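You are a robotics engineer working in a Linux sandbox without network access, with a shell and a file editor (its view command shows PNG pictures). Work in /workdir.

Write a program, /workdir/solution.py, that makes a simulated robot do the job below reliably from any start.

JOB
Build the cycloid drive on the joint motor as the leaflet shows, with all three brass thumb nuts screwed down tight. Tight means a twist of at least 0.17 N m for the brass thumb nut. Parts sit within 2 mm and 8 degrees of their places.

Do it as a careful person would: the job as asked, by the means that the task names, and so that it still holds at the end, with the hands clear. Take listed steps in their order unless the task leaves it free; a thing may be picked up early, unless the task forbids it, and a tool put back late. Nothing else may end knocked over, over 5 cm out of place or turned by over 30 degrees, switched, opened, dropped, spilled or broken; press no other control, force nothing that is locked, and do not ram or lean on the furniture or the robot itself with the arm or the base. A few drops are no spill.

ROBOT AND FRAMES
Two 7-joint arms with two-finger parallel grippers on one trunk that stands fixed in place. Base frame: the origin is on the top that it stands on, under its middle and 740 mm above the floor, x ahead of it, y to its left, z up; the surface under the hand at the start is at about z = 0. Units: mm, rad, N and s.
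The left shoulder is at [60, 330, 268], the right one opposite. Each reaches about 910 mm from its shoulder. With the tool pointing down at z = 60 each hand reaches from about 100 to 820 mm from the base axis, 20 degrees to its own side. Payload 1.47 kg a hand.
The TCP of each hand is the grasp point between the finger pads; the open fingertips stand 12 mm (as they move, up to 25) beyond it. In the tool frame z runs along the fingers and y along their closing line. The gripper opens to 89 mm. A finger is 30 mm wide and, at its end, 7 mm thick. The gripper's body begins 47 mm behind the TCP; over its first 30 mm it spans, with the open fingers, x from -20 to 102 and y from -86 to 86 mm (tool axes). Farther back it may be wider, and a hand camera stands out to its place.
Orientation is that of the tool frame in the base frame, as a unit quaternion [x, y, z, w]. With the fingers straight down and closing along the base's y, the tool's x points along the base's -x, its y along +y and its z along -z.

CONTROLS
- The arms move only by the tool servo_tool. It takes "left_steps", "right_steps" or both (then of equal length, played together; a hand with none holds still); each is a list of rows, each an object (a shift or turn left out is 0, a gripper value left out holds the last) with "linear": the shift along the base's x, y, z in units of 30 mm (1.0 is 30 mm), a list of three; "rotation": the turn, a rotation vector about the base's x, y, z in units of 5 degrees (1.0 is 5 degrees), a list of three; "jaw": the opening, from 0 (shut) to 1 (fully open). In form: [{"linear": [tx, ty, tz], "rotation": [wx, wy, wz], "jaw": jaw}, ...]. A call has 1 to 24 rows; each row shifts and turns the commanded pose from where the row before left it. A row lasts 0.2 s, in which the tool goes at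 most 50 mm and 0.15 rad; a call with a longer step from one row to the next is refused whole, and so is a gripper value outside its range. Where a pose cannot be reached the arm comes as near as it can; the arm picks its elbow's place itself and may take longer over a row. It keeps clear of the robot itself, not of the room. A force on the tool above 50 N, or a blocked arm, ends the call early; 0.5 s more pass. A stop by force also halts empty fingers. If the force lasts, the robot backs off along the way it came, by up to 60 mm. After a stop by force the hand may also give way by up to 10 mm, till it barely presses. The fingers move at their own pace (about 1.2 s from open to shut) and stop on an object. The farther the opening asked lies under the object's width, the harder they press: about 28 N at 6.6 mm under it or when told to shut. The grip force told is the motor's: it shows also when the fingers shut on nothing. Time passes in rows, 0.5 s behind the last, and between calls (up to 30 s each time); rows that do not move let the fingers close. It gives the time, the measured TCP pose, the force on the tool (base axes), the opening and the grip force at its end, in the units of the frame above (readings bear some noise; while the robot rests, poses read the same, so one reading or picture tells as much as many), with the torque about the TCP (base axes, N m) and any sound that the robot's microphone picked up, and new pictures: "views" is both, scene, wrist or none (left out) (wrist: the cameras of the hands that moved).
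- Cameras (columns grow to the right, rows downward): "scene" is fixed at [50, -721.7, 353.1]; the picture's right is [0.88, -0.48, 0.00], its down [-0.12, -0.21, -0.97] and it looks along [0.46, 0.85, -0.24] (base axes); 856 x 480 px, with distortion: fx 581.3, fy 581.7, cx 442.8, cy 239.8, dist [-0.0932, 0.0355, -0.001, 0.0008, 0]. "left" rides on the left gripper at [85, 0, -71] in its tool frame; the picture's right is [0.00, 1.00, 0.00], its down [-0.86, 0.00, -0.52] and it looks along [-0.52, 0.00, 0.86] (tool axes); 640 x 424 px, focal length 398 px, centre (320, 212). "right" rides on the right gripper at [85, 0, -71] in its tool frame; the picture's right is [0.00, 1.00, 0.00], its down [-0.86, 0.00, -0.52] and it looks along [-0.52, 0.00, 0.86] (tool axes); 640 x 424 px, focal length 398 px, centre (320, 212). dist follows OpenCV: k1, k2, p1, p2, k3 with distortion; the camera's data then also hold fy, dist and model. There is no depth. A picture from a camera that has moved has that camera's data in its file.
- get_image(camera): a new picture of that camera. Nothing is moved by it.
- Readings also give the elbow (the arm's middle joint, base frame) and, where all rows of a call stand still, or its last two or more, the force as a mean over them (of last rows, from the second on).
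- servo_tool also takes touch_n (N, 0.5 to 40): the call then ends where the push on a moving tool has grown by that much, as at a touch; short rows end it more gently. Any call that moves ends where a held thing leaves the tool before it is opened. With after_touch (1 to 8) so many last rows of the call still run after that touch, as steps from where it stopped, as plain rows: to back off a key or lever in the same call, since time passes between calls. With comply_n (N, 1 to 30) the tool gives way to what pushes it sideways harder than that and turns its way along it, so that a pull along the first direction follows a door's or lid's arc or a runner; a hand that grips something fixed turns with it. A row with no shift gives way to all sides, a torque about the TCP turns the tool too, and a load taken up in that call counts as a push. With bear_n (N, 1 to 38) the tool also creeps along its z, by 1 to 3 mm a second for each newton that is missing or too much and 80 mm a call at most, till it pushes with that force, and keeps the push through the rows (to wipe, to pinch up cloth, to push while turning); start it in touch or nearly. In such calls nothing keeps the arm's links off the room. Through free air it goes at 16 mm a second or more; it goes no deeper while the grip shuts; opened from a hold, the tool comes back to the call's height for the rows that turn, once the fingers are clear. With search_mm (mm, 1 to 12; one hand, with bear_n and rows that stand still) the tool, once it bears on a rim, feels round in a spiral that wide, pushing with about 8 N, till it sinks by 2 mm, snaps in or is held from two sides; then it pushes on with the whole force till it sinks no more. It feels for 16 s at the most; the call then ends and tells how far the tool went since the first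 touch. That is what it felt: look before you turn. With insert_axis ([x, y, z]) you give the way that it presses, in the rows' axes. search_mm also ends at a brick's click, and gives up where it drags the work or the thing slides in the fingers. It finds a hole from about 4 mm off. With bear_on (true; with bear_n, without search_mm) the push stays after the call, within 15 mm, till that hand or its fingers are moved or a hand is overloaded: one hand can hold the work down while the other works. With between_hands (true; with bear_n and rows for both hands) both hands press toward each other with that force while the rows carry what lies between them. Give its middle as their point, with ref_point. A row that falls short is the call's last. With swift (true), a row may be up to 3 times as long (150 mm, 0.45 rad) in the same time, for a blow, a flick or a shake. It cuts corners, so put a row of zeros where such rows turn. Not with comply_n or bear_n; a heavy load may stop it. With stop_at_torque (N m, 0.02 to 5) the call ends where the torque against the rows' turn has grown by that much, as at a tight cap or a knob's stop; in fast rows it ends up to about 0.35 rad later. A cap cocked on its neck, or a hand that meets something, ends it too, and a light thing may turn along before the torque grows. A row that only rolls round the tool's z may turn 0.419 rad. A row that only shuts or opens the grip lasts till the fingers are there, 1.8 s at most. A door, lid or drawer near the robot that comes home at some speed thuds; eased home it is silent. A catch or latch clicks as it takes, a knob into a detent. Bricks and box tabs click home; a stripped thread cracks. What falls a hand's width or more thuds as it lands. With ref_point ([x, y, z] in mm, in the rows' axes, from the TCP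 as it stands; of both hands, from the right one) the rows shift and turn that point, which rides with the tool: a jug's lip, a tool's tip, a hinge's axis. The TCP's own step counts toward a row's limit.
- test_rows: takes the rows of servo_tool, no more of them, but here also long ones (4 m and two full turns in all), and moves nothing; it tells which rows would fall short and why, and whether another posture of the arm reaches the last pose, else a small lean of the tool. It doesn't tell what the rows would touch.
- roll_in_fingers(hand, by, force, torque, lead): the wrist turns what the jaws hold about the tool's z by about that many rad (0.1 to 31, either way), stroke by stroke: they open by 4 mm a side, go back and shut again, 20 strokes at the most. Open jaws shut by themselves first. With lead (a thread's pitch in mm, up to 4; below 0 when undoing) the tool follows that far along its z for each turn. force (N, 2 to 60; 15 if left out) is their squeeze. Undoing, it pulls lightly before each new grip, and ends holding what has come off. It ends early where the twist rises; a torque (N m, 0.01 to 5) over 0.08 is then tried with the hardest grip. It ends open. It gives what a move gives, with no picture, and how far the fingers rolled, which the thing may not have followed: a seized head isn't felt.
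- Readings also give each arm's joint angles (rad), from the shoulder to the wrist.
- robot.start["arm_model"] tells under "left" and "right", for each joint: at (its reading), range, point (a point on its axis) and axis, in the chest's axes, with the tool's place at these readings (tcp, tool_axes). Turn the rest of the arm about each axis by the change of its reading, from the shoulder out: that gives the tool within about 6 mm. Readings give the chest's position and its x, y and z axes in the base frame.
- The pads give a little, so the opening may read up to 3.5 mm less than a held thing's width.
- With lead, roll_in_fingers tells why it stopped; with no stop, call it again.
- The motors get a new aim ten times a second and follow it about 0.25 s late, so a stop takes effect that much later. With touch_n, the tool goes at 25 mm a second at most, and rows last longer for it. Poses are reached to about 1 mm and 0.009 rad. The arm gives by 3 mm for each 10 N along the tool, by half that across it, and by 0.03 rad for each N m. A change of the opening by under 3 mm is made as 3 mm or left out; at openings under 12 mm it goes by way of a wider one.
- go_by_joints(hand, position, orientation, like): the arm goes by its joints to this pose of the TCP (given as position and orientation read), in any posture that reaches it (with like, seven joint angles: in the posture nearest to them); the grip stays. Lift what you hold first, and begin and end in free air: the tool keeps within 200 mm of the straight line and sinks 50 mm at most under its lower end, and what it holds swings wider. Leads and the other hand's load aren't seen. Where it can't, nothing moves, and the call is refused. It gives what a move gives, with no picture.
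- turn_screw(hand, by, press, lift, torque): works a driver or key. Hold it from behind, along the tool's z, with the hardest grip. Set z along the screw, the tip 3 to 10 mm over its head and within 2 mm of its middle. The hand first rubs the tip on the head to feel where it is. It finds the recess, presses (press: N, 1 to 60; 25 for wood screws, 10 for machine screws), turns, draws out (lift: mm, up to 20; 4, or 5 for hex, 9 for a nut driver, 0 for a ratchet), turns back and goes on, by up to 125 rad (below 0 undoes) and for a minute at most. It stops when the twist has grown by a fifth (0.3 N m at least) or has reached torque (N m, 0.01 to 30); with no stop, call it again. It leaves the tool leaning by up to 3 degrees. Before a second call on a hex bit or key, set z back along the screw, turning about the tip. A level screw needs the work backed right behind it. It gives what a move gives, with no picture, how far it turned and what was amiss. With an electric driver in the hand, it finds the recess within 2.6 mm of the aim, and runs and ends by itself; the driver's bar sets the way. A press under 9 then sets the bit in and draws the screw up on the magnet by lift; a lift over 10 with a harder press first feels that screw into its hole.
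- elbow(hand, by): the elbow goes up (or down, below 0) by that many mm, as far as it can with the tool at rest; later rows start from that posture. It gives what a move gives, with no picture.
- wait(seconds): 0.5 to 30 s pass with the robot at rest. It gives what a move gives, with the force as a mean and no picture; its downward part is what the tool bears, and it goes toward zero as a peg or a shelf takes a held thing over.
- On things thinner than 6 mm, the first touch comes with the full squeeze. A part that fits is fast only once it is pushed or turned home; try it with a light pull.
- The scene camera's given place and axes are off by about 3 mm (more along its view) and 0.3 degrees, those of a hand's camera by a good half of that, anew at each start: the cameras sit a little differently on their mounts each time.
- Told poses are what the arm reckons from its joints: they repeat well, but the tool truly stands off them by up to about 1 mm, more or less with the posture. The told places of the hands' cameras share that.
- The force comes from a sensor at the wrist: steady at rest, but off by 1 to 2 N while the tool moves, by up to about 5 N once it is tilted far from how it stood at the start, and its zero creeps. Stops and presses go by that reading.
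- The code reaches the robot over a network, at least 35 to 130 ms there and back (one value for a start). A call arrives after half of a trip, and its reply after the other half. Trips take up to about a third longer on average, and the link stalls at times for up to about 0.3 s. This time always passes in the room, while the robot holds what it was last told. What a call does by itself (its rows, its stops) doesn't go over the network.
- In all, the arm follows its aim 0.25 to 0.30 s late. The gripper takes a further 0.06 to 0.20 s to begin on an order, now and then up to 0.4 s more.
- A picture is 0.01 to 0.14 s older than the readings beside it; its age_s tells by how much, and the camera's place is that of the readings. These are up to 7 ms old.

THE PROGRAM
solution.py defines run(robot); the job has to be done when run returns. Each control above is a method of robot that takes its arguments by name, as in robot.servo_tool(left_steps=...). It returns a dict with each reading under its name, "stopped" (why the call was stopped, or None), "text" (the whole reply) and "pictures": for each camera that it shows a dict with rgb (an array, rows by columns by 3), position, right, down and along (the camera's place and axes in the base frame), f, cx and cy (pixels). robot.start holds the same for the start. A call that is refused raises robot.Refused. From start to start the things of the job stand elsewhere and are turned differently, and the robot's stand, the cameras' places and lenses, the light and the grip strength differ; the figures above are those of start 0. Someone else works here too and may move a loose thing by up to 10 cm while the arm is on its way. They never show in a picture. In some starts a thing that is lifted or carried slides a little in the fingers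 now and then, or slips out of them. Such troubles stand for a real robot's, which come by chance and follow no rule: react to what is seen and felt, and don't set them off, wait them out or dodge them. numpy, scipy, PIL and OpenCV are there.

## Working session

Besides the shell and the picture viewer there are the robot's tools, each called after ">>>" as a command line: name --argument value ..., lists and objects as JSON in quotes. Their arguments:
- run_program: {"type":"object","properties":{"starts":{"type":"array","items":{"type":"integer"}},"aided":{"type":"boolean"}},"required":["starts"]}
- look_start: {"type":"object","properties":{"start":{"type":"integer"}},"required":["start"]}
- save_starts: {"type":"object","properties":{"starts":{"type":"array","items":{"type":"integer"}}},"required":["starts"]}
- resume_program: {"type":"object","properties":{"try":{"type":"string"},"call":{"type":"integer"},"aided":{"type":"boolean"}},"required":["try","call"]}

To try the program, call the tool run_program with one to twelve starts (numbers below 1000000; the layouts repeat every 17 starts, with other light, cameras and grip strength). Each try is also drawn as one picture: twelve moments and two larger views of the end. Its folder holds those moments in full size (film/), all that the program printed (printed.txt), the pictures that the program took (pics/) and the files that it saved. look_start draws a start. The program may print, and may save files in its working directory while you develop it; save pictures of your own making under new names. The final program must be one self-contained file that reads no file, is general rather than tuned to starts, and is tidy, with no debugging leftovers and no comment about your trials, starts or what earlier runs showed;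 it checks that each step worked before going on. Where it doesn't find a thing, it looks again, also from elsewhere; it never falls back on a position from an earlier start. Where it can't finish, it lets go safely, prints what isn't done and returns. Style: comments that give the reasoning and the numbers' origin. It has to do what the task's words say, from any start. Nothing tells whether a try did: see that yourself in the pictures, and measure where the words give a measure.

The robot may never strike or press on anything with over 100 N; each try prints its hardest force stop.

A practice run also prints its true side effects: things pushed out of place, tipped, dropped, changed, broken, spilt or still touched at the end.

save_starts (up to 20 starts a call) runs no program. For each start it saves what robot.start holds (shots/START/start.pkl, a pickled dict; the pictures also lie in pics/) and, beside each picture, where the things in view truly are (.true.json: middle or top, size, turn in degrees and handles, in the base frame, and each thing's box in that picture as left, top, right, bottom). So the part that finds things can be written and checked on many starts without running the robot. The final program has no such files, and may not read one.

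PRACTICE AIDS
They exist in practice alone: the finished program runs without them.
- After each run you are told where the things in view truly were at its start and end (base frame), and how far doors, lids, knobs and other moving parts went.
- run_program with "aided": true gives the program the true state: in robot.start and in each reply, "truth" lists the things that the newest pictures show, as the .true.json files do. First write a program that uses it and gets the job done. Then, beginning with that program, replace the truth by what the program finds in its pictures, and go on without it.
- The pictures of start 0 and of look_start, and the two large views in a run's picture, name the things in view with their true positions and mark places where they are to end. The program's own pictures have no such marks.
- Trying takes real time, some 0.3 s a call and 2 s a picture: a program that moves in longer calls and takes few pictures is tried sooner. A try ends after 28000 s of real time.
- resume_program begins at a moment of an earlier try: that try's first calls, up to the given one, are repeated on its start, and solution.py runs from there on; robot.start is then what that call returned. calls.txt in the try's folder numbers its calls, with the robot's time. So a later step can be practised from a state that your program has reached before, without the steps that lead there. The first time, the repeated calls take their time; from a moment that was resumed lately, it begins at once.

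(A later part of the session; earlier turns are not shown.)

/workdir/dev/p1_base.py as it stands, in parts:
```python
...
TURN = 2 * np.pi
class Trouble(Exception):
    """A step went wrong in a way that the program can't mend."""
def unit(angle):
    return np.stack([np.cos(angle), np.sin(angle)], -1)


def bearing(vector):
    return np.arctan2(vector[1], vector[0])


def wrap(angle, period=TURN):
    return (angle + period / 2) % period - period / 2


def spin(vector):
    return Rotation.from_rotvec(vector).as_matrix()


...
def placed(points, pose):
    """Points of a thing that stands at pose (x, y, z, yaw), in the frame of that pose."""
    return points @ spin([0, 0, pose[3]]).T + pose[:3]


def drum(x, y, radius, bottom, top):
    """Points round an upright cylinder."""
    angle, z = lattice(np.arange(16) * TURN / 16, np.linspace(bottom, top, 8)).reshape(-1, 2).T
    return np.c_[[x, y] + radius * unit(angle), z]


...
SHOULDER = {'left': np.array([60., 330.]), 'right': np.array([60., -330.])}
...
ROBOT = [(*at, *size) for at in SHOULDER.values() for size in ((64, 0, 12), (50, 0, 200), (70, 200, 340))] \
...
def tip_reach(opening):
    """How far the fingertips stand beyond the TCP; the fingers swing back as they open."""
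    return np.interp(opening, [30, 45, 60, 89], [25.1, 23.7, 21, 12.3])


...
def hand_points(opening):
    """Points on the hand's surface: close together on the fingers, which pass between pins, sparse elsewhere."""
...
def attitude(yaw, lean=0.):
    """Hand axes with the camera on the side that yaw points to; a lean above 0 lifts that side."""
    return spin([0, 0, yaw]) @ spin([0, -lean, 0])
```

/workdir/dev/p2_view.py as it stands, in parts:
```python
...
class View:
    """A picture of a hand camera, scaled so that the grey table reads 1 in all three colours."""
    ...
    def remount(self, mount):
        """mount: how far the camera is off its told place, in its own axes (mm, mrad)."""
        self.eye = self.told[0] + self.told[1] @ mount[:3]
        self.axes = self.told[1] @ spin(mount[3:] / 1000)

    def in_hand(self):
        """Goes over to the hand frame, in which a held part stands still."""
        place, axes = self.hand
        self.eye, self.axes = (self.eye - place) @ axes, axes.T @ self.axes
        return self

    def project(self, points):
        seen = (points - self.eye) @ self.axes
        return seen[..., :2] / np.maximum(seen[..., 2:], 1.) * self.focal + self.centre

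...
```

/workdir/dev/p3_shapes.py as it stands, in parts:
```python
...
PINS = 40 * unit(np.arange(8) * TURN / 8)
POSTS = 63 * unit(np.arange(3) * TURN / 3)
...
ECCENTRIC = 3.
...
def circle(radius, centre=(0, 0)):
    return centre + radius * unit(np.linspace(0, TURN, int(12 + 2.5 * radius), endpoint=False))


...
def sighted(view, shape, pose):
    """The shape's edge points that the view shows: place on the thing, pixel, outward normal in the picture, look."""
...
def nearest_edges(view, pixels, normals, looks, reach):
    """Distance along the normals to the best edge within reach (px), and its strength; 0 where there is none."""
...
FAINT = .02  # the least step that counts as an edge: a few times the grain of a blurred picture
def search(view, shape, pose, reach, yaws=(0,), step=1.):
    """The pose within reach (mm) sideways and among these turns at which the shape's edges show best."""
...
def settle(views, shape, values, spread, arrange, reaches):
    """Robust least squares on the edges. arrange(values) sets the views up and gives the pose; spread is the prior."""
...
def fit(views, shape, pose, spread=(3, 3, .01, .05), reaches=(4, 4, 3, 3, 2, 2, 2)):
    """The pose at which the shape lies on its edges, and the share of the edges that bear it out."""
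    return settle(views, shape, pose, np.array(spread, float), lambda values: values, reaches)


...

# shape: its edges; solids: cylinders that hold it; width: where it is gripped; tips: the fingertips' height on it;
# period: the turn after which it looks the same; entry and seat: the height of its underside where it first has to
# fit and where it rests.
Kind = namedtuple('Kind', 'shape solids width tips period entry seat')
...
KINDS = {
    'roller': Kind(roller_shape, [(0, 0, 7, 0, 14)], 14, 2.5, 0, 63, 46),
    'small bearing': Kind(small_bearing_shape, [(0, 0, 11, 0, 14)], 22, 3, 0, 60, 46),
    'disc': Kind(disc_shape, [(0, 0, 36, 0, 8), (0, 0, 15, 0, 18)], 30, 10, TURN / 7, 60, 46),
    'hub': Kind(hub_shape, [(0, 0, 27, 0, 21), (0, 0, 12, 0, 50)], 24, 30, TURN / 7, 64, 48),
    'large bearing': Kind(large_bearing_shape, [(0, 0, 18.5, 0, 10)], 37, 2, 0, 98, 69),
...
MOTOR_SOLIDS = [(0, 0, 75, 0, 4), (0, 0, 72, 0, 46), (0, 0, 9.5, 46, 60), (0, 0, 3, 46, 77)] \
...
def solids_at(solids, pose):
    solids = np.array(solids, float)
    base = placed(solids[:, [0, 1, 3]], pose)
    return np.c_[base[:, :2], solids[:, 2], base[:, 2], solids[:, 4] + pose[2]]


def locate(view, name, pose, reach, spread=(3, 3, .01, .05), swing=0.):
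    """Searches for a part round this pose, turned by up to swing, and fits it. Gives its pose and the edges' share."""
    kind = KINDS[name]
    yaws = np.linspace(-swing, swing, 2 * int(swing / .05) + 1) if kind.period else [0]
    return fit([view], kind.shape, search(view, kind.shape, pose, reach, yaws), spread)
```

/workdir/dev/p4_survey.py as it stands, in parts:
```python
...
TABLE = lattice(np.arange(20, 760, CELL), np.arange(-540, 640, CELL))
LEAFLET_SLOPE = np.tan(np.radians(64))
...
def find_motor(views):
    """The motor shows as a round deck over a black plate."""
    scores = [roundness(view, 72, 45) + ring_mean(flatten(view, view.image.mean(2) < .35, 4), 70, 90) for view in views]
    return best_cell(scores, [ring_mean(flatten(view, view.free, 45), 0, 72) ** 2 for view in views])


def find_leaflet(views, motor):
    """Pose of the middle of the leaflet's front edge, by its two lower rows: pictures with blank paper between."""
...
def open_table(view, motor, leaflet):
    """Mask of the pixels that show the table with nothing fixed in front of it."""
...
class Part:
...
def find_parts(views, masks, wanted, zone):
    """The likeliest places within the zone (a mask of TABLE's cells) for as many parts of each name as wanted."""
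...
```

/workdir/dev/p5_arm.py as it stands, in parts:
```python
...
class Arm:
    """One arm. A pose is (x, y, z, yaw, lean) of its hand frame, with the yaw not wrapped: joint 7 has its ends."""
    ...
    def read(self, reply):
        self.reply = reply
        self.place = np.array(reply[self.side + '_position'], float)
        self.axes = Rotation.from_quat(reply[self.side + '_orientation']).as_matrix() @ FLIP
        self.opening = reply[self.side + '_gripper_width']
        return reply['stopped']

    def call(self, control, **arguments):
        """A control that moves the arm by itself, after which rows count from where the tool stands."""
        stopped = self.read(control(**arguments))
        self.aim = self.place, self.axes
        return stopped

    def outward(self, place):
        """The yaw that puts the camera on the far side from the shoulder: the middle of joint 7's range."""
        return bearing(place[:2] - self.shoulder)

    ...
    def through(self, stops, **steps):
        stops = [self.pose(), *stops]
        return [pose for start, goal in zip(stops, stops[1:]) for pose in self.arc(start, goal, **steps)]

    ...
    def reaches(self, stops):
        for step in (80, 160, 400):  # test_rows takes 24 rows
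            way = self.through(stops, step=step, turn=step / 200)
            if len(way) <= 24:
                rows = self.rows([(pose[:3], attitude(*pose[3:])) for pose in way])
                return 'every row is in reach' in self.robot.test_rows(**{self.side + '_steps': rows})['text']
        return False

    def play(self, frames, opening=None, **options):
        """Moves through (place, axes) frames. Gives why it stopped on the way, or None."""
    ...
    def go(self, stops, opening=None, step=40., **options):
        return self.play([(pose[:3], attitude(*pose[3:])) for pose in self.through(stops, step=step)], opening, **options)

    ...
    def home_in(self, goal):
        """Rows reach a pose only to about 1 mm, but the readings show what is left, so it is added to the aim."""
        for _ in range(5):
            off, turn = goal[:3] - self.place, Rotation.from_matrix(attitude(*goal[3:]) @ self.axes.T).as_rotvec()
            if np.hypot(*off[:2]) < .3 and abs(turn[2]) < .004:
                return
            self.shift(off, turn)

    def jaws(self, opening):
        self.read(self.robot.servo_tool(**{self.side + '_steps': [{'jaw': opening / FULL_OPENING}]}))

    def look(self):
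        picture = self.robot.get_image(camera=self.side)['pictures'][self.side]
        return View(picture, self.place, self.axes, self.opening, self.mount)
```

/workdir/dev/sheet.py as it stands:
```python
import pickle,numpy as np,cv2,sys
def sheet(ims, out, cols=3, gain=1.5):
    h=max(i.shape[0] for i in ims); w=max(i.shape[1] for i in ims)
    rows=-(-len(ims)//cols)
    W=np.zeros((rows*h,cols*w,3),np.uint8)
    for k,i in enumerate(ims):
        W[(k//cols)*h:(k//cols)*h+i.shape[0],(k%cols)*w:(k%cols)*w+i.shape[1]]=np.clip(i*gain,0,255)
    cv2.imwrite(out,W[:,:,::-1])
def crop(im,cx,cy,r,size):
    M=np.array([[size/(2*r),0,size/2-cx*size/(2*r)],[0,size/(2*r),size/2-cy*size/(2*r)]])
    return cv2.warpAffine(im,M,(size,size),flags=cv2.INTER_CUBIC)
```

```bash
cd /workdir/dev && cat > p6_job.py <<'E'


# ---------------------------------------------------------------- the workplace

PARKED = {'left': (400, 340, 330, 0, 0), 'right': (400, -340, 330, 0, 0)}
# Poses for the survey, all above the leaflet's top. Two rows: one looks back at the arms' feet, one ahead.
SURVEY = {'left': [(540, 330, 340, 0, .35), (540, 80, 340, 0, .35), (340, 80, 330, -.3, 0), (340, 340, 330, 0, 0)],
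          'right': [(540, -260, 340, 0, .35), (540, -40, 340, 0, .35), (340, -80, 330, .3, 0), (340, -300, 330, 0, 0)]}
ABOVE_MOTOR = 106  # a carried part's underside passes the hub's shaft, the highest point, by 8 mm
MARGIN = 8  # kept from everything on the way


class Workplace:
    """What stands where, and how the hands get about without touching it."""

    def __init__(self, robot):
        self.robot = robot
        self.arms = [Arm(robot, side) for side in SHOULDER]
        self.busy = None
        self.motor = self.leaflet = None
        self.loose, self.built, self.mistaken = [], [], []
        self.wanted = dict.fromkeys(KINDS, 1) | {'roller': len(PINS), 'nut': len(POSTS)}

    def clearance(self, points, poses, besides=None):
        """The least gap between these points of the hand frame and the things round them, over all poses."""
        solids = np.concatenate([ROBOT, solids_at(MOTOR_SOLIDS, self.motor)]
                                + [part.solids() for part in self.loose + self.built if part is not besides])
        least = 30.
        for pose in poses:
            at = pose[:3] + points @ attitude(*pose[3:]).T
            x, y, radius, bottom, top = solids[(solids[:, 4] > at[:, 2].min() - least) & (
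                np.linalg.norm(solids[:, :2] - pose[:2], axis=1) < solids[:, 2] + 150 + 200 * abs(pose[4]))].T
            aside = np.hypot(at[:, :1] - x, at[:, 1:2] - y) - radius
            above = np.maximum(at[:, 2:] - top, bottom - at[:, 2:])
            back, across, z = ((at - self.leaflet[:3]) @ spin([0, 0, self.leaflet[3]])).T
            sheet = np.max([abs(across) - 218, (z - (back + 5) * LEAFLET_SLOPE) / np.hypot(1, LEAFLET_SLOPE), z - 267], 0)
            least = min(np.maximum(aside, above).min(initial=least), sheet.min(), z[points[:, 2] > 40].min(initial=least))
        return least

    def route(self, arm, goal, points):
        """The lowest clear way to the goal, as a list of stops, or None."""
        start = arm.pose()
        margin = min(MARGIN, self.clearance(points, [start, goal]) - .5)
        middle = (start + goal) / 2
        middle[:2] = arm.shoulder + 360 * unit(arm.outward(middle))
        for vias in ([], [middle]):
            for height in np.arange(max(start[2], goal[2]), 365, 30):
                stops = [np.r_[pose[:2], height, pose[3:]] for pose in (start, *vias, goal)] + [goal]
                if self.clearance(points, arm.through(stops, step=20)) >= margin:
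                    return stops
        return None

    def travel(self, arm, goal, opening=None, load=()):
        stops = self.route(arm, np.array(goal, float), np.concatenate([hand_points(max(arm.opening, opening or 0)), *load]))
        return 'no clear way' if stops is None else arm.go(stops, opening)

    def engage(self, arm):
        """Only one arm works at a time; the other waits high up on its own side."""
        if self.busy not in (None, arm):
            self.park(self.busy)
        self.busy = arm

    def park(self, arm):
        pose, goal = arm.pose(), np.array(PARKED[arm.side], float)
        if self.motor is None or self.travel(arm, goal):
            arm.go([np.r_[pose[:2], max(pose[2], 340), pose[3:]], goal + [0, 0, 10, 0, 0]])
        self.busy = None

    def overview(self, arm, shift):
        """Pictures of this arm's half of the table, with the fingers shut so that they hide little."""
        self.engage(arm)
        self.park(arm)
        views = []
        for pose in SURVEY[arm.side]:
            arm.go([pose + np.r_[shift, 0, 0, 0]], opening=0)
            views.append(arm.look())
        self.park(arm)
        return views

    def survey(self):
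        """Finds all loose parts anew. While any is missing, it adds views from other places."""
        views = []
        for shift in ((0, 0), (-25, 70), (30, -70)):
            fresh = [(arm, self.overview(arm, shift)) for arm in self.arms]
            views += [view for _, some in fresh for view in some]
            if self.motor is None:
                if not self.find_fixed_things(views):
                    continue
                self.sort_out(views)
                for arm, some in fresh:
                    self.calibrate(arm)
                    for view in some:
                        view.remount(arm.mount)
            self.sort_out(views)
            if len(self.loose) == sum(self.wanted.values()):
                return
        if self.motor is None:
            raise Trouble('the motor was not found')

    def find_fixed_things(self, views):
        place, quality = find_motor(views)
        if quality > .3:
            self.motor = np.r_[place, 0, 0]
            self.leaflet, _ = find_leaflet(views, self.motor)
        return self.motor is not None

    def sort_out(self, views):
        # The parts lie within arm's length round the motor; farther to the right begins another job's rig.
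        zone = (abs(TABLE[..., 1] - self.motor[1]) < 520) & (TABLE[..., 0] > 40)
        for place in self.mistaken:
            zone &= np.linalg.norm(TABLE - place, axis=2) > 12
        self.loose = find_parts(views, [open_table(view, self.motor, self.leaflet) for view in views], self.wanted, zone)

    def calibrate(self, arm):
        """Looks at the motor from all round. Each arm keeps its own figure of it, so that its own errors cancel."""
        self.engage(arm)
        views = []
        for turn in (-1.9, -.65, .65, 1.9):
            yaw = arm.outward(self.motor) + turn
            if not self.travel(arm, [*(self.motor[:2] + 25 * unit(yaw)), 195, yaw, 0], opening=0):
                views.append(arm.look())
        if len(views) < 2:
            raise Trouble(f'the {arm.side} hand could not look at the motor')
        quarters = [search(views[0], motor_shape, self.motor + [0, 0, 0, k * TURN / 4], 10, np.linspace(-.15, .15, 7), 2) for k in range(4)]
        arm.motor, arm.mount, share = max((calibrate(views, pose) for pose in quarters), key=lambda result: result[2])
        if share < .4:
            raise Trouble('the motor does not look as expected')
        self.motor = arm.motor
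        for view in views:
            view.remount(arm.mount)
        self.cam = find_cam(views, arm.motor)


# ---------------------------------------------------------------- the job

class Job(Workplace):
    def grasps(self, part, leans):
        """Ways to grip the part, the best first: (arm, the poses of the approach from far to near)."""
        kind, found = part.kind, []
        points = hand_points(kind.width + 10)
        for arm in self.arms:
            for lean in leans:
                for turn in np.radians(np.arange(-150, 151, 15)):
                    yaw = arm.outward(part.pose) + turn
                    axes = attitude(yaw, lean)
                    # A leaning hand grips with the lower corner of its fingertips.
                    touch = axes @ [-12 * np.sign(lean), 0, -tip_reach(kind.width)]
                    grip = np.r_[np.r_[part.pose[:2], kind.tips + 3 * abs(np.sin(lean))] - touch, yaw, lean]
                    wrist = np.hypot(*((grip[:3] + 250 * axes[:, 2])[:2] - arm.shoulder))
                    if not 205 < wrist < 690:  # nearer, the elbow is at its end; farther, the arm is stretched
                        continue
                    poses = [grip + np.r_[back * axes[:, 2], 0, 0] for back in (160, 95, 35, 0)]
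                    gap = self.clearance(points, poses, besides=part)
                    if gap > 2:
                        cost = abs(wrist - 380) / 60 + 2 * (arm is not self.busy) + abs(turn) + 4 * abs(lean) - min(gap, 12)
                        found.append((cost, arm, poses))
        return [way[1:] for way in sorted(found, key=lambda way: way[0])]

    def approach(self, part):
        """Brings a hand to where it looks down on the part; upright if possible, else leaning."""
        opening = part.kind.width + 10
        for leans in ([0], [-.3, -.45, -.6, -.7, .5, .75, 1.]):
            ways = self.grasps(part, leans)
            for arm in dict.fromkeys(arm for arm, _ in ways):
                self.engage(arm)
                for poses in [poses for its, poses in ways if its is arm][:40]:
                    stops = self.route(arm, poses[0], hand_points(max(opening, arm.opening)))
                    if stops and arm.reaches(stops + poses[-1:]) and not arm.go(stops, opening):
                        return arm, poses
        return None, None

    def grip(self, arm, poses, part):
        """Takes the part by the planned approach. Gives its pose in the hand frame, or None if it is not there."""
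        kind, views = part.kind, [arm.look()]
        pose, share = locate(views[0], part.name, part.pose, 9, swing=.25 if part.name == 'cover' else kind.period / 2)
        if share < .35:
            return None
        arm.go([poses[2] + np.r_[pose[:2] - part.pose[:2], 0, 0, 0]])
        views.append(arm.look())  # a last look: someone may have moved it meanwhile
        nearer, share = locate(views[1], part.name, pose, 3)
        if share < .3:
            return None
        pose, _ = fit(views, kind.shape, nearer, (3, 3, 1.5, .05))
        goal = poses[3] + np.r_[pose[:2] - part.pose[:2], 0, 0, 0]
        arm.home_in(goal + poses[2] - poses[3])
        stopped = arm.shift(goal[:3] - arm.place - np.r_[goal[:2] - arm.place[:2], 0] * (goal[4] == 0), step=5, touch_n=6)
        if not stopped:
            arm.jaws(0)
            if self.holds(arm, kind):
                return np.r_[(pose[:3] - arm.place) @ arm.axes * [1, 0, 1], pose[3] - goal[3]]
        arm.jaws(kind.width + 10)
        return None

    @staticmethod
    def holds(arm, kind):
        return abs(arm.opening - kind.width + 1) < 3

    def take(self, name):
        """Picks up a part of this name with an upright hand. Gives the arm and the part's pose in its hand frame."""
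        misses = []
        for _ in range(10):
            parts = sorted((part for part in self.loose if part.name == name), key=lambda part: np.hypot(*(part.pose - self.motor)[:2]))
            for part in parts:
                arm, poses = self.approach(part)
                if arm:
                    break
            else:
                misses.append(None)
                if sum(place is None for place in misses) > 2:
                    break
                self.survey()
                continue
            held = self.grip(arm, poses, part)
            if held is None:
                arm.go([poses[0]])
                if any(place is not None and np.hypot(*(place - part.pose[:2])) < 6 for place in misses):
                    self.mistaken.append(part.pose[:2])
                misses.append(part.pose[:2])
                self.survey()
                continue
            self.loose.remove(part)
            if poses[0][4] == 0:
                return arm, self.in_fingers(arm, name, held, 2, (1, .5, .3, .05))
            arm.go([poses[3] + [0, 0, 6, 0, 0], poses[1]], step=20)
            self.set_aside(arm, name, held)
        raise Trouble(f'no {name} could be picked up')

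    def in_fingers(self, arm, name, held, reach, spread):
        pose, share = locate(arm.look().in_hand(), name, held, reach, spread, swing=.1)
        return pose if share > .25 else held

    def set_aside(self, arm, name, held):
        """Puts the held part down at a free place where an upright hand can take it."""
        kind, start = KINDS[name], arm.pose()
        size = max(np.hypot(x, y) + radius for x, y, radius, _, _ in kind.solids)
        room, hand = drum(0, 0, size, 0, 30), hand_points(kind.width + 10)
        room = np.r_[room, room * [.5, .5, 1]]
        offset = attitude(0, start[4]) @ held[:3]
        load = drum(*offset[:2], size, offset[2], offset[2] + 10) @ attitude(0, start[4])
        spots = [arm.shoulder + radius * unit(angle) for radius in range(250, 520, 25) for angle in np.arange(-1.3, 1.3, .08)]
        spots = [spot for spot in spots if abs(spot[1] - self.motor[1]) < 380 and spot[0] > 180]
        for spot in sorted(spots, key=lambda spot: np.hypot(*(spot - start[:2]))):
            yaw = start[3] + arm.outward(spot) - arm.outward(start)
            down = np.r_[np.r_[spot, 0] - attitude(yaw, start[4]) @ held[:3], yaw, start[4]]
            over, away = down + [0, 0, 60, 0, 0], down + np.r_[80 * attitude(*down[3:])[:, 2], 0, 0]
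            if self.clearance(room, [np.r_[spot, 0, 0, 0]]) < 25 or self.clearance(hand, [down, over, away]) < 6:
                continue
            stops = self.route(arm, over, np.r_[hand, load])
            if stops and arm.reaches(stops + [down, away]):
                arm.go(stops + [down + [0, 0, 8, 0, 0]], step=25)
                arm.shift([0, 0, -11], step=2, touch_n=4)
                kept = self.holds(arm, kind)
                arm.jaws(kind.width + 10)
                arm.go([away])
                if kept:
                    self.loose.append(Part(name, [*spot, 0, held[3] + yaw]))
                else:
                    self.survey()
                return
        raise Trouble(f'there is no free place to put the {name} down')

    @staticmethod
    def hand_for(held, seat, yaw):
        """The hand's pose that brings the held part to its seat, turned as near to this yaw as the part allows."""
        return np.r_[seat[:3] - attitude(yaw) @ held[:3], yaw, 0]

    def carry(self, arm, name, held, seat):
        """Brings the held part over its seat, with the fingers turned to where they have room. Gives the hand's yaw."""
        kind, start = KINDS[name], arm.pose()
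        step = kind.period or TURN / 48
        yaws = arm.outward(seat) + wrap(seat[3] - held[3] - arm.outward(seat) + np.arange(0, TURN - .01, step))
        hand = hand_points(kind.width + 5)
        load = np.concatenate([drum(*solid) for solid in solids_at(kind.solids, held)])

        def cost(yaw):
            gap = self.clearance(hand[hand[:, 2] > -tip_reach(kind.width) + 1], [self.hand_for(held, seat, yaw)])
            return abs(yaw - arm.outward(seat)) + .3 * abs(yaw - start[3]) - 3 * min(gap, 3.5)

        arm.shift([0, 0, 25])
        for yaw in sorted(yaws[abs(yaws - arm.outward(seat)) < 2.4], key=cost):
            if not self.holds(arm, kind):
                return None
            down = self.hand_for(held, seat, yaw)
            stops = self.route(arm, down + [0, 0, ABOVE_MOTOR - seat[2], 0, 0], np.r_[hand, load])
            if stops and arm.reaches(stops + [down]) and not arm.go(stops):
                return yaw
        if self.holds(arm, kind):
            raise Trouble(f'the {name} could not be brought to the motor')
        return None

    def insert(self, arm, name, held, seat, yaw):
        """Lowers the part onto its seat by touch. Tells whether it got there."""
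        kind = KINDS[name]
        for _ in range(3):
            held = self.in_fingers(arm, name, held, 6, (2, .5, .5, .05))
            if kind.period:
                yaw += wrap(seat[3] - held[3] - yaw, kind.period)
            down = self.hand_for(held, seat, yaw)

            def proud():
                return arm.place[2] - down[2]

            entry = down + [0, 0, kind.entry + 5 - kind.seat, 0, 0]
            if not arm.go([np.r_[down[:2], arm.aim[0][2], down[3:]], entry], step=5, touch_n=6):
                arm.home_in(entry)
                arm.shift([0, 0, -proud() - 3], step=3, touch_n=4)
            if proud() > 2.5 and self.holds(arm, kind):
                arm.call(self.robot.servo_tool, **{arm.side + '_steps': [{}] * 4}, bear_n=12, search_mm=3)
            if not self.holds(arm, kind):
                return False
            if proud() <= 2.5:
                return True
            arm.shift([0, 0, ABOVE_MOTOR - kind.seat - proud()], step=10)
        return False

    def screw_down(self, arm):
        for _ in range(8):
            stopped = arm.call(self.robot.roll_in_fingers, hand=arm.side, by=25, force=15, torque=.25, lead=1)
            if stopped:
                return 'twist' in stopped
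        return False

    def sits(self, arm, name, seat):
        pose, share = locate(arm.look(), name, seat, 1, (.5, .5, 2, .05))
        return share > .25 and abs(pose[2] - seat[2]) < 3.5

    def build(self, name, at, yaw=0.):
        """Puts one part on the motor; at and yaw are its place in the motor's frame."""
        kind = KINDS[name]
        for _ in range(5):
            arm, held = self.take(name)
            seat = np.r_[placed(np.r_[at, kind.seat], arm.motor), arm.motor[3] + yaw]
            heading = self.carry(arm, name, held, seat)
            if heading is None or not self.insert(arm, name, held, seat, heading):
                if self.holds(arm, kind):
                    self.set_aside(arm, name, held)
                else:
                    self.survey()
                continue
            if name == 'nut':
                if not self.screw_down(arm):
                    raise Trouble('a nut did not get tight')
                seat[2] = 77
            else:
                arm.jaws(kind.width + 5)
            arm.shift([0, 0, 150 - arm.place[2] + 20 * (name == 'hub')])
            if self.sits(arm, name, seat):
                self.built.append(Part(name, seat))
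                self.wanted[name] -= 1
                return
            raise Trouble(f'the {name} does not sit in its place')
        raise Trouble(f'the {name} could not be put in its place')

    def assemble(self):
        for arm in self.arms:
            pose = arm.pose()
            arm.go([np.r_[pose[:2], 340, pose[3:]]])
        for arm in self.arms:
            self.park(arm)
        self.survey()
        for pin in PINS:
            self.build('roller', pin)
        # Along the cam the disc has a hollow against the rollers; it turns back by a seventh of the cam's turn.
        offset, lobe = ECCENTRIC * unit(self.cam), (np.pi - self.cam) / 7
        self.build('small bearing', offset)
        self.build('disc', offset, lobe)
        self.build('hub', (0, 0), lobe)
        self.build('large bearing', (0, 0))
        self.build('cover', (0, 0))
        for post in POSTS:
            self.build('nut', post)


def run(robot):
    job = Job(robot)
    try:
        job.assemble()
        print('The drive is built and its three nuts are tight.')
    except (Trouble, robot.Refused) as trouble:
        print(f'Not finished: {trouble}. Still to be put on:', {name: count for name, count in job.wanted.items() if count})
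    if job.busy:
        job.park(job.busy)
E
python3 - <<'E'
s=open('p3_shapes.py').read()
s=s.replace('''

# shape: its edges''','''

def find_cam(views, motor):
    """The direction in which the cam stands off the motor's axis, in the motor's frame."""
    def pose(angle):
        return np.r_[placed(np.r_[ECCENTRIC * unit(angle[0]), 0], motor), 0]

    tries = [settle(views, cam_shape, np.array([angle]), np.array([.5]), pose, (3, 3, 2, 2)) for angle in np.arange(12) * TURN / 12]
    return max(tries, key=lambda result: result[1])[0][0]


# shape: its edges''')
open('p3_shapes.py','w').write(s)
E
cat > tail.py <<'E'


# ======== development logging
import pickle, time
np.set_printoptions(suppress=True, precision=2, linewidth=200)
LOG=open('log.txt','w'); PICS={}; TRUTH={}; STATE={'t':0,'n':0}
def log(*a): print(f"[{STATE['n']} {STATE['t']:.0f}]",*a,file=LOG,flush=True)
def _wrap(owner,name,show):
    f=owner[name] if isinstance(owner,dict) else getattr(owner,name)
    def g(*a,**k):
        r=f(*a,**k); m=show(r,*a,**k)
        if m is not None: log(name,m)
        return r
    if isinstance(owner,dict): owner[name]=g
    else: setattr(owner,name,g)
class Spy:
    def __init__(s,r): s.r=r; s.start=r.start; s.Refused=r.Refused
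    def __getattr__(s,n):
        def f(**k):
            o=getattr(s.r,n)(**k); STATE['t']=o.get('t',STATE['t']); STATE['n']+=1
            for t in o.get('truth',[]) or []: TRUTH[t['name'],tuple(t['centre']),t['yaw'],t.get('tilt')]=dict(t,n=STATE['n'])
            side=k.get('hand') or ('left' if 'left_steps' in k else 'right')
            if n=='get_image': STATE['pic']=o['pictures'][k['camera']]; STATE['truth']=o.get('truth')
            elif n=='test_rows':
                if 'every' not in o['text']: log('  test',o['text'][:110])
            elif o.get('stopped') or n!='servo_tool' or 'sound' in o['text']:
                log('  ',n,side,{a:b for a,b in k.items() if 'steps' not in a and a!='hand'},o[side+'_position'],o[side+'_force'],o[side+'_gripper_width'],(o['stopped'] or '')[:90],[l for l in o['text'].split('\n') if any(w in l for w in ('sound','rolled','went'))])
            return o
        return f
def _look(v,arm):
    p=dict(STATE['pic']); p.update(tcp=arm.place,axes=arm.axes,w=arm.opening,side=arm.side,mount=arm.mount,truth=STATE['truth']); PICS[STATE['n']]=p; v.n=STATE['n']
_wrap(Arm,'look',_look)
def _locate(r,view,name,pose,reach,*a,**k):
    PICS[view.n].setdefault('fits',[]).append((name,np.array(pose),r[0],r[1],bool(np.linalg.norm(view.eye[:2]-[85,0])<8)))
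    return f'{name} from {np.array(pose)} d {r[0]-pose} share {r[1]:.2f}'
_wrap(globals(),'locate',_locate)
_wrap(Arm,'home_in',lambda r,a,g:f'{a.place-g[:3]}' if np.hypot(*(a.place-g[:3])[:2])>.35 else None)
_wrap(Workplace,'calibrate',lambda r,j,a:f'{a.side} motor {a.motor[:2]} {a.motor[3]:.4f} mount {a.mount} cam {np.degrees(wrap(j.cam)):.1f} leaflet {j.leaflet}')
_wrap(globals(),'calibrate',lambda r,*a:None)
_wrap(Workplace,'sort_out',lambda r,j,v:f'{len(j.loose)}/{sum(j.wanted.values())} '+' '.join(f'{p.name[:2]}({p.pose[0]:.0f},{p.pose[1]:.0f})' for p in j.loose))
_wrap(Job,'approach',lambda r,j,p:f'{p.name} {p.pose} '+(f'{r[0].side} {r[1][-1]} q {r[0].reply[r[0].side+"_joint angles"]}' if r[0] else 'NONE'))
_wrap(Job,'grip',lambda r,j,a,po,p:f'{r} w {a.opening} at {a.place}')
_wrap(Job,'insert',lambda r,j,a,n,h,s,y:f'{n} {r} yaw {y:.2f} proud {a.place[2]+h[2]-s[2]:.1f} off {(a.place+a.axes@h[:3]-s[:3])[:2]} w {a.opening}')
_wrap(Job,'set_aside',lambda r,j,*a:f'{j.loose[-1].pose}')
_run=run
def run(robot):
    t0=time.process_time()
    try: _run(Spy(robot))
    finally:
        for p in PICS.values(): p['rgb']=cv2.imencode('.png',p['rgb'])[1]
        pickle.dump((PICS,list(TRUTH.values())),open('P.pkl','wb')); log('cpu',time.process_time()-t0)
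E
cat > mk.sh <<'E'
cd /workdir/dev; cat p1_base.py p2_view.py p3_shapes.py p4_survey.py p5_arm.py p6_job.py > core.py; cat core.py tail.py $1 > ../solution.py; python3 -m pyflakes core.py 2>/dev/null || python3 -c "import core"
E
cat > dv.py <<'E'
import pickle,glob,sys,time
from sheet import *
exec(open('/workdir/dev/core.py').read())
np.set_printoptions(suppress=True, precision=2, linewidth=190)
def raw(run):
    P,T=pickle.load(open(glob.glob(f'/workdir/runs/{run}*/P.pkl')[0],'rb'))
    return P,T
def mkview(p,mount=None):
    q=dict(p); q['rgb']=cv2.imdecode(p['rgb'],1) if p['rgb'].ndim<3 else p['rgb']
    v=View(q,p['tcp'],p['axes'],p['w'],p['mount'] if mount is None else mount); v.rgb=q['rgb']; return v
def overlay(v,shape,pose,size=400,r=None,gain=150,label=''):
    pts,px,n,looks=sighted(v,shape,pose); sh,st=nearest_edges(v,px,n,looks,2)
    if not len(px): px=v.project(pose[None,:3]); r=r or 80
    c=(px.min(0)+px.max(0))/2; r=r or np.ptp(px,axis=0).max()*.62+6
    im=np.ascontiguousarray(np.clip(crop(v.image*(.75+.25*v.free[...,None]).astype('f4'),c[0],c[1],r,size)*gain,0,255).astype(np.uint8))
    for p,s,w in zip(px,sh,st):
        q=(p-c)*size/(2*r)+size/2; cv2.circle(im,tuple(int(x) for x in np.round(q)),1,(0,255,0) if w>2*FAINT and abs(s)<1.2 else (255,0,255),-1)
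    cv2.putText(im,label,(3,14),0,.45,(255,255,0))
    return im
def show_fits(run,ns=None,cols=5,size=320,out='/workdir/pics/s.png'):
    P,T=raw(run); ims=[]
    for n,p in P.items():
        if ns is None or n in ns:
            for name,p0,p1,sh,hand in p.get('fits',[]):
                v=mkview(p)
                if hand: v.in_hand()
                ims.append(overlay(v,KINDS[name].shape,p1,size,label=f'{n} {name} {sh:.2f}'))
    sheet(ims,out,cols,1)
E
sh mk.sh
```

```text
(no output)
```

>>> run_program --starts '[1]' --aided true

```text
start 1: the program ran to its end; ended at 116 s after 73 calls; force stops 0; side effects: none; picture: runs/011_start1/film.png
truly, at the start (base frame, mm): bronze roller middle [448.0, 132.0, 7.0], turned -132.0 degrees; bronze roller middle [381.0, 278.0, 7.0], turned -77.0 degrees; bronze roller middle [196.0, 221.0, 7.0], turned -14.0 degrees; bronze roller middle [323.0, 224.0, 7.0], turned -44.0 degrees; bronze roller middle [523.0, 53.0, 7.0], turned -118.0 degrees; bronze roller middle [491.0, -8.0, 7.0], turned -136.0 degrees; bronze roller middle [277.0, 272.0, 7.0], turned 82.0 degrees; bronze roller middle [470.0, 45.0, 7.0], turned 144.0 degrees; small bearing middle [141.0, 55.0, 7.0], turned -31.0 degrees; large bearing middle [136.0, -182.0, 5.0], turned 144.0 degrees; lobed disc middle [347.0, -124.0, 9.0], turned -70.0 degrees; output hub middle [331.0, -236.0, 25.0], turned 86.0 degrees; three-armed cover middle [474.0, -185.0, 9.0], turned -94.0 degrees; brass thumb nut middle [277.0, 149.0, 7.0], turned -88.0 degrees; brass thumb nut middle [315.0, 416.0, 7.0], turned 179.0 degrees; brass thumb nut middle [208.0, 93.0, 7.0], turned -30.0 degrees
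truly, at the end (base frame, mm): bronze roller middle [448.0, 132.0, 7.0], turned -132.0 degrees; bronze roller middle [381.0, 278.0, 7.0], turned -77.0 degrees; bronze roller middle [196.0, 221.0, 7.0], turned -14.0 degrees; bronze roller middle [523.0, 53.0, 7.0], turned -118.0 degrees; bronze roller middle [491.0, -8.0, 7.0], turned -136.0 degrees; bronze roller middle [277.0, 272.0, 7.0], turned 82.0 degrees; bronze roller middle [385.0, 29.0, 53.0], turned 109.0 degrees; small bearing middle [141.0, 55.0, 7.0], turned -31.0 degrees; large bearing middle [136.0, -182.0, 5.0], turned 144.0 degrees; lobed disc middle [347.0, -124.0, 9.0], turned -70.0 degrees; output hub middle [331.0, -236.0, 25.0], turned 86.0 degrees; three-armed cover middle [474.0, -185.0, 9.0], turned -94.0 degrees; brass thumb nut middle [277.0, 149.0, 7.0], turned -88.0 degrees; brass thumb nut middle [315.0, 416.0, 7.0], turned 179.0 degrees; brass thumb nut middle [208.0, 93.0, 7.0], turned -30.0 degrees
Not finished: the roller does not sit in its place. Still to be put on: {'roller': 8, 'small bearing': 1, 'disc': 1, 'hub': 1, 'large bearing': 1, 'cover': 1, 'nut': 3}
```

```bash
cd /workdir/dev && cut -c1-260 ../runs/011_start1/log.txt; python3 - <<'E'
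exec(open('dv.py').read())
show_fits('011')
E
```

```text
[26 35] sort_out 16/16 co(461,-181) di(351,-124) nu(313,416) nu(203,91) nu(274,147) ro(469,46) ro(490,-7) ro(523,54) ro(379,277) ro(445,131) ro(275,273) ro(320,224) ro(192,220) hu(332,-234) la(138,-180) sm(140,56)
[35 55] calibrate left motor [333.3   29.77] -0.0019 mount [ 0.78 -0.82 -1.33 -1.26 -3.15 -2.1 ] cam -86.6 leaflet [566.  10.   0.   0.]
[44 72] calibrate right motor [335.85  30.34] 0.0009 mount [ 0.89  0.35  3.16 -2.45  2.01  1.44] cam -91.6 leaflet [566.  10.   0.   0.]
[44 72] sort_out 16/16 co(460,-182) di(350,-126) nu(312,418) nu(204,94) nu(274,148) ro(469,45) ro(490,-8) ro(522,53) ro(379,279) ro(445,132) ro(275,274) ro(321,225) ro(192,221) hu(330,-236) la(134,-182) sm(140,54)
[46 81] approach roller [468.72  44.81   0.    -0.71] right [468.72  44.81  27.6    0.74   0.  ] q [0.45, 0.332, 0.333, 1.752, -0.12, 1.079, 0.082]
[47 81] locate roller from [468.72  44.81   0.    -0.71] d [ 2.52  0.68 -0.    0.01] share 0.80
[49 82] locate roller from [471.24  45.49  -0.    -0.69] d [-0.68 -0.65 -0.    0.02] share 0.63
[56 90] grip [  0.16   0.   -30.81  -1.39] w 13.4 at [469.8  43.4  27.9]
[57 90] locate roller from [  0.16   0.   -30.81  -1.39] d [-0.18 -0.06 -0.09  0.  ] share 0.78
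[61 94] locate roller from [ -0.02  -0.06 -30.9   -1.39] d [-0.33 -0.27 -0.45  0.01] share 0.79
[67 100] home_in [ 0.53 -0.43  0.05]
[68 102]    servo_tool right {'touch_n': 4} [376.7, 30.4, 91.0] [0.0, 0.1, 0.4] 13.4 stopped in row 5 (right hand): the force on the tool changed by as much as was asked; the  []
[69 109]    servo_tool right {'bear_n': 12, 'search_mm': 3} [383.0, 28.7, 73.6] [-0.1, -0.3, 0.6] 13.4 stopped in row 4 (right hand): it sank and bears again, or is held from two sides; the com ['the right tool went since the first touch: [5.8, -2.4, -17.4]']
[69 109] insert roller True yaw 0.08 proud -3.3 off [ 7.81 -1.58] w 13.4
[72 112] locate roller from [375.85  30.38  46.     0.  ] d [ 1.32 -1.31 -2.4  -0.  ] share 0.20
[73 116] cpu 9.153192294999998
```

View /workdir/pics/s.png

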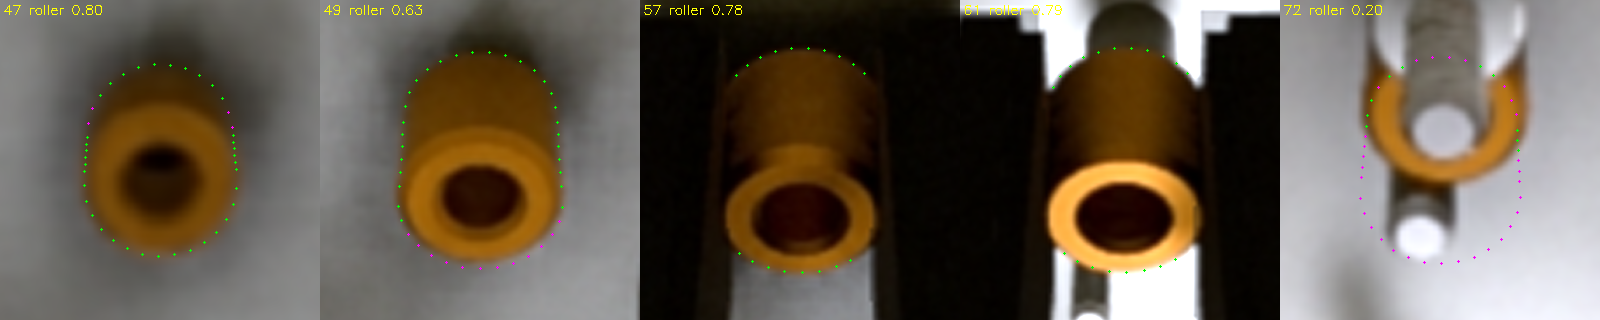

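```bash
cd /workdir/dev && cat > t_cal.py <<'E'
exec(open('dv.py').read())
P,T=raw(sys.argv[1]); ims=[]
for side in ('left','right'):
    V=[mkview(p,np.zeros(6)) for p in P.values() if p['side']==side and abs(p['tcp'][2]-195)<2 and p['w']<2][:4]
    m0=np.r_[np.mean([v.hand[0][:2]-25*v.hand[1][:2,0] for v in V],0),0,0]
    m,H,s=calibrate(V,m0); print(side,m,H,s)
    for v in V:
        print('   ',fit([v],motor_shape,m,(3,3,3,.05)),np.degrees(bearing(v.hand[1][:,0])).round())
    ims+=[overlay(v,motor_shape,m,600) for v in V[:3]]
sheet(ims,'../pics/s.png',3,1)
E
python3 t_cal.py 011
```

```text
left [333.3   29.77  -0.    -0.  ] [ 0.78 -0.84 -1.33 -1.31 -3.13 -2.09] 0.763728323699422
    (array([333.27,  29.91,   0.05,  -0.  ]), np.float64(0.5734870317002881)) -156.0
    (array([333.34,  29.58,   0.21,  -0.  ]), np.float64(0.7762039660056658)) -85.0
    (array([333.32,  29.86,   0.04,  -0.  ]), np.float64(0.8816901408450705)) -10.0
    (array([333.2 ,  29.59,  -0.18,  -0.  ]), np.float64(0.8034682080924855)) 61.0
right [335.85  30.34   0.     0.  ] [ 0.89  0.36  3.16 -2.41  2.02  1.44] 0.7942028985507247
    (array([336.  ,  30.25,   0.27,   0.  ]), np.float64(0.7685714285714286)) -56.0
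    (array([335.62,  30.23,  -0.22,  -0.  ]), np.float64(0.8746438746438746)) 16.0
    (array([335.8 ,  30.38,   0.13,   0.  ]), np.float64(0.8262108262108262)) 90.0
    (array([335.98,  30.44,  -0.25,   0.  ]), np.float64(0.6822157434402333)) 162.0
```

View /workdir/pics/s.png

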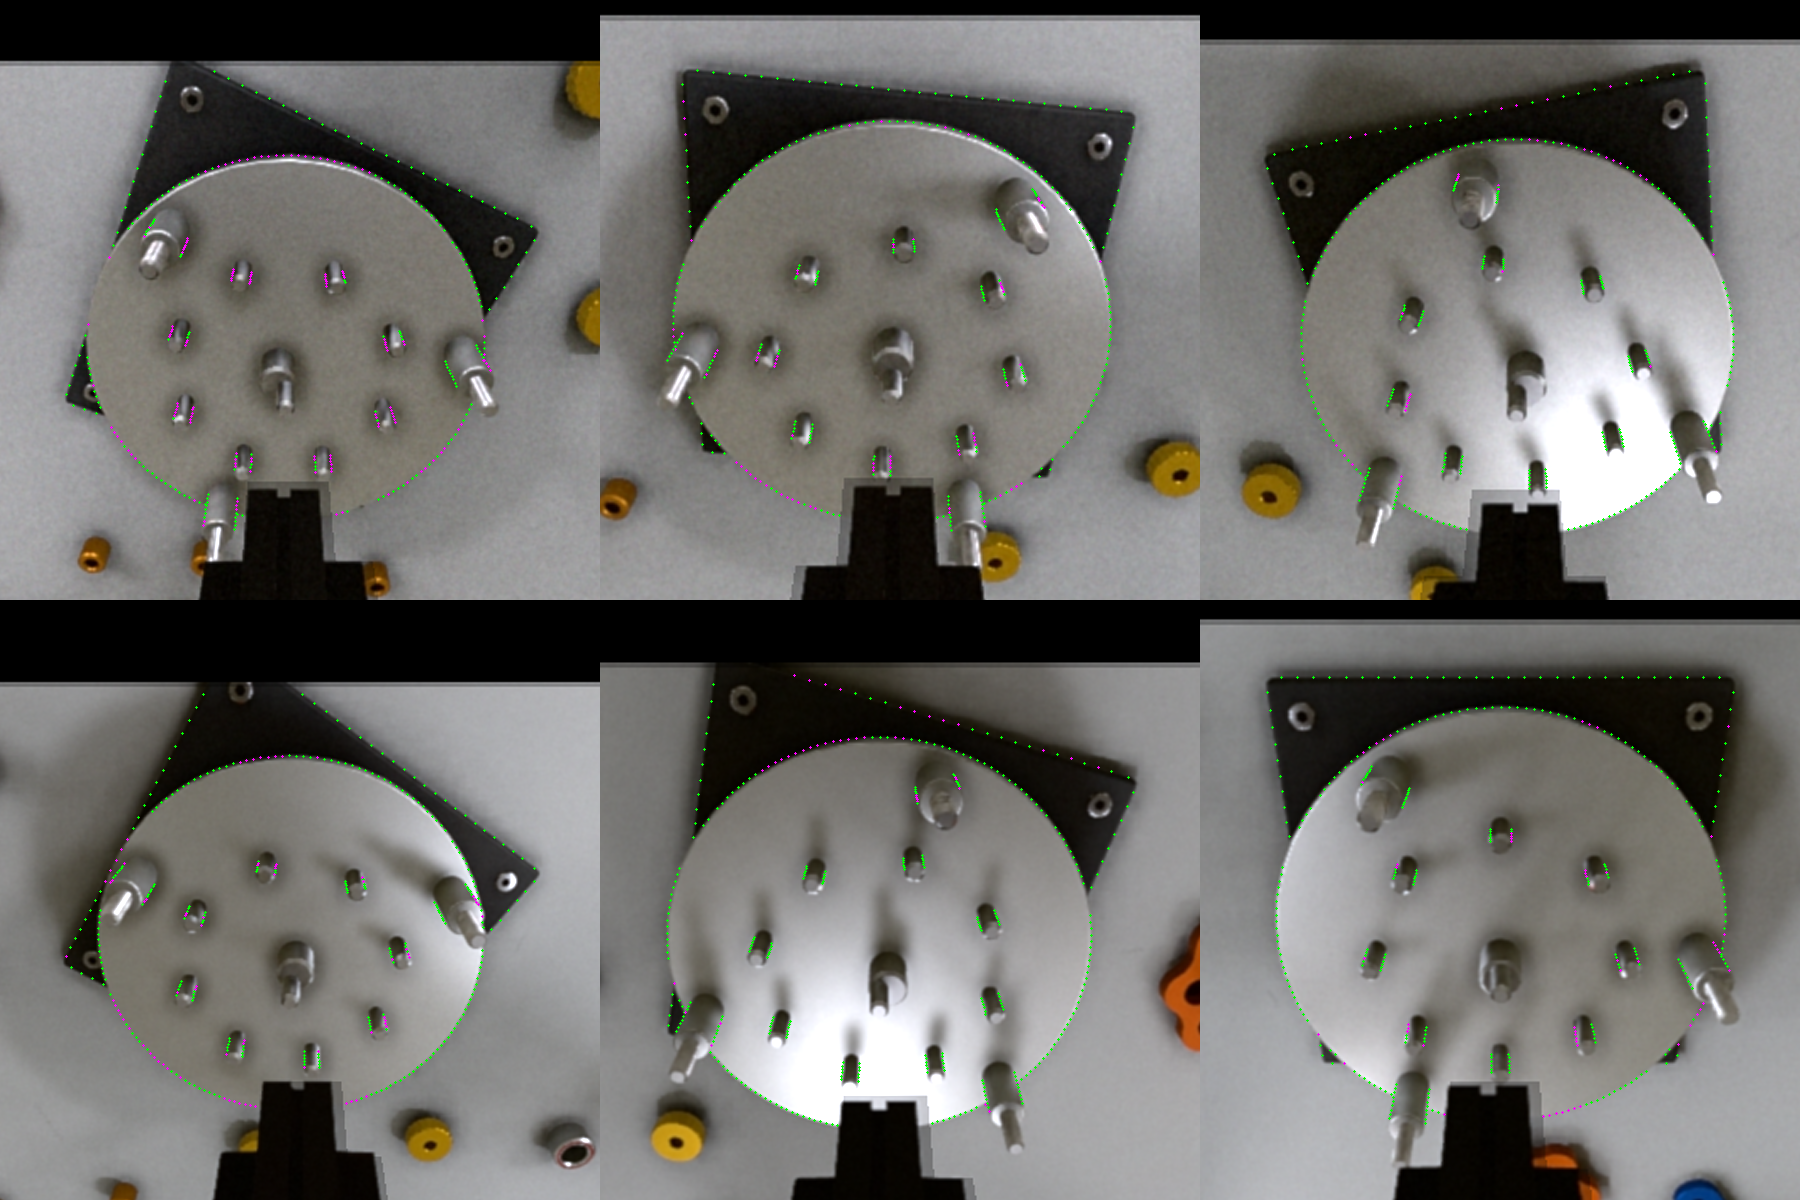

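```bash
cd /workdir/dev && cat > t_cal2.py <<'E'
exec(open('dv.py').read())
P,T=raw(sys.argv[1])
def full(v,m):
    e0,a0=v.eye.copy(),v.axes.copy()
    def arr(x):
        v.eye=e0+x[:3]; v.axes=spin(x[3:]/1000)@a0; return m
    x,s=settle([v],motor_shape,np.zeros(6),np.array([9,9,9,20,20,20.]),arr,(8,6,4,3,3,2,2,2,2,2)); v.eye,v.axes=e0,a0
    return x,s
for side in ('left','right'):
    N=[n for n,p in P.items() if p['side']==side]
    V=[mkview(P[n],np.zeros(6)) for n in N if abs(P[n]['tcp'][2]-195)<2 and P[n]['w']<2][:4]
    m0=np.r_[np.mean([v.hand[0][:2]-25*v.hand[1][:2,0] for v in V],0),0,0]
    m,H,s=calibrate(V,m0); print(side,m,H,s)
    for n in N:
        v=mkview(P[n],H); k=len(sighted(v,motor_shape,m)[0])
        if k>120:
            x,s=full(v,m); f=fit([v],motor_shape,m,(9,9,9,.05),(8,6,4,3,3,2,2,2))[0]-m
            print('  ',n,v.hand[0],round(np.degrees(bearing(v.hand[1][:,0]))),k,'cam',x,round(s,2),'motor',f)
E
python3 t_cal2.py 011
```

```text
left [333.3   29.77  -0.    -0.  ] [ 0.78 -0.84 -1.33 -1.31 -3.13 -2.09] 0.763728323699422
   9 [540.1 329.9 339.8] 0 269 cam [ 15.68  12.52 -27.21 -31.62  44.21   2.85] 0.8 motor [-1.36 -1.24 -1.08  0.  ]
   13 [340.2  80.2 329.8] -17 254 cam [-1.68  0.67  0.41 -1.09 -6.22  3.91] 0.93 motor [-0.65  0.07  0.43 -0.  ]
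   15 [339.8 340.2 330.2] 0 147 cam [ 1.08 -5.37  3.77 20.74  0.28 -1.66] 0.85 motor [-0.89 -2.99  0.62  0.  ]
   29 [311.   19.8 194.7] -156 342 cam [ -3.35  -2.92  -2.23  10.41 -14.13   1.34] 0.64 motor [-0.02  0.16  0.09  0.  ]
   31 [336.2   5.  194.8] -85 347 cam [ 0.19  0.76  0.08 -2.26 -0.13  2.33] 0.76 motor [ 0.04 -0.2   0.21 -0.  ]
   33 [358.4  25.1 195. ] -10 350 cam [-1.4   0.02  0.81 -0.63 -5.83 -0.53] 0.88 motor [0.02 0.09 0.03 0.  ]
   35 [345.8  51.9 195.4] 61 341 cam [-0.4   0.23  0.31 -0.47 -2.59 -1.02] 0.81 motor [-0.1  -0.18 -0.18  0.  ]
right [335.85  30.34   0.     0.  ] [ 0.89  0.36  3.16 -2.41  2.02  1.44] 0.7942028985507247
   19 [ 539.4 -259.7  340.3] 0 286 cam [-0.28  0.36  6.21 -4.2  -5.65 -1.93] 0.69 motor [-2.06  0.32 -2.83  0.  ]
   23 [339.5 -80.2 330. ] 17 255 cam [ 2.21  1.08 -0.28 -2.22  4.93  1.88] 0.81 motor [-0.38 -0.09 -0.45 -0.  ]
   38 [346.2   9.1 195.2] -56 344 cam [ 0.66  0.62 -0.31 -2.55  4.04 -1.34] 0.76 motor [ 0.15 -0.1   0.27  0.  ]
   40 [357.3  35.7 194.7] 16 345 cam [-0.65  0.52  0.7  -0.96 -3.72  1.73] 0.88 motor [-0.23 -0.11 -0.22 -0.  ]
   42 [333.   54.8 194.7] 90 345 cam [ 0.69 -0.31  0.01  1.19  2.63 -0.45] 0.82 motor [-0.04  0.03  0.13 -0.  ]
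   44 [308.5  37.2 194.9] 162 336 cam [-1.64  0.96 -0.67 -4.01 -6.25 -0.57] 0.7 motor [ 0.13  0.09 -0.26 -0.  ]
   47 [467.8  45.1 187.4] 42 294 cam [ 0.41  0.76 -0.12 -1.46  0.72  0.57] 0.89 motor [-0.36 -0.33 -0.2  -0.  ]
   61 [374.8  30.6 136.8] 5 303 cam [-0.21  0.12  0.8   0.85 -3.08 -1.15] 0.77 motor [-0.21 -0.38 -0.28  0.  ]
   72 [383.1  28.5 150.1] 6 290 cam [-0.53 -0.82  0.26  1.24 -2.76 -2.82] 0.77 motor [0.09 0.23 0.23 0.  ]
```

```bash
cd /workdir/dev && cat > exp_small.py <<'E'

def run(robot):
    a=Arm(robot,'right'); a.go([np.array([360,20,150,.5,0])]); print(a.place-a.aim[0])
    def trial(name,d,n,extra=None):
        p0=a.place.copy(); out=[]
        for i in range(n):
            if extra=='dip': a.play([(a.aim[0]+d+[0,0,3],a.aim[1]),(a.aim[0]+d,a.aim[1])])
            elif extra=='around': a.play([(a.aim[0]+d+[3,3,0],a.aim[1]),(a.aim[0]+d,a.aim[1])])
            elif extra=='down': a.shift(d+np.array([0,0,-1.]))
            else: a.shift(d)
            out.append((a.place-p0)[:2])
        print(name,extra,d,'err',(a.place-a.aim[0]).round(1),np.array(out).T.round(1).tolist())
    for extra in (None,'dip','around','down'):
        for d in ([.3,0,0],[-.3,0,0],[0,.3,0],[0,-.3,0]):
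            trial('',np.array(d),8,extra)
    for i in range(3): a.read(robot.wait(seconds=1)); print(a.place)
E
cat core.py exp_small.py > ../solution.py
```

```text
(no output)
```

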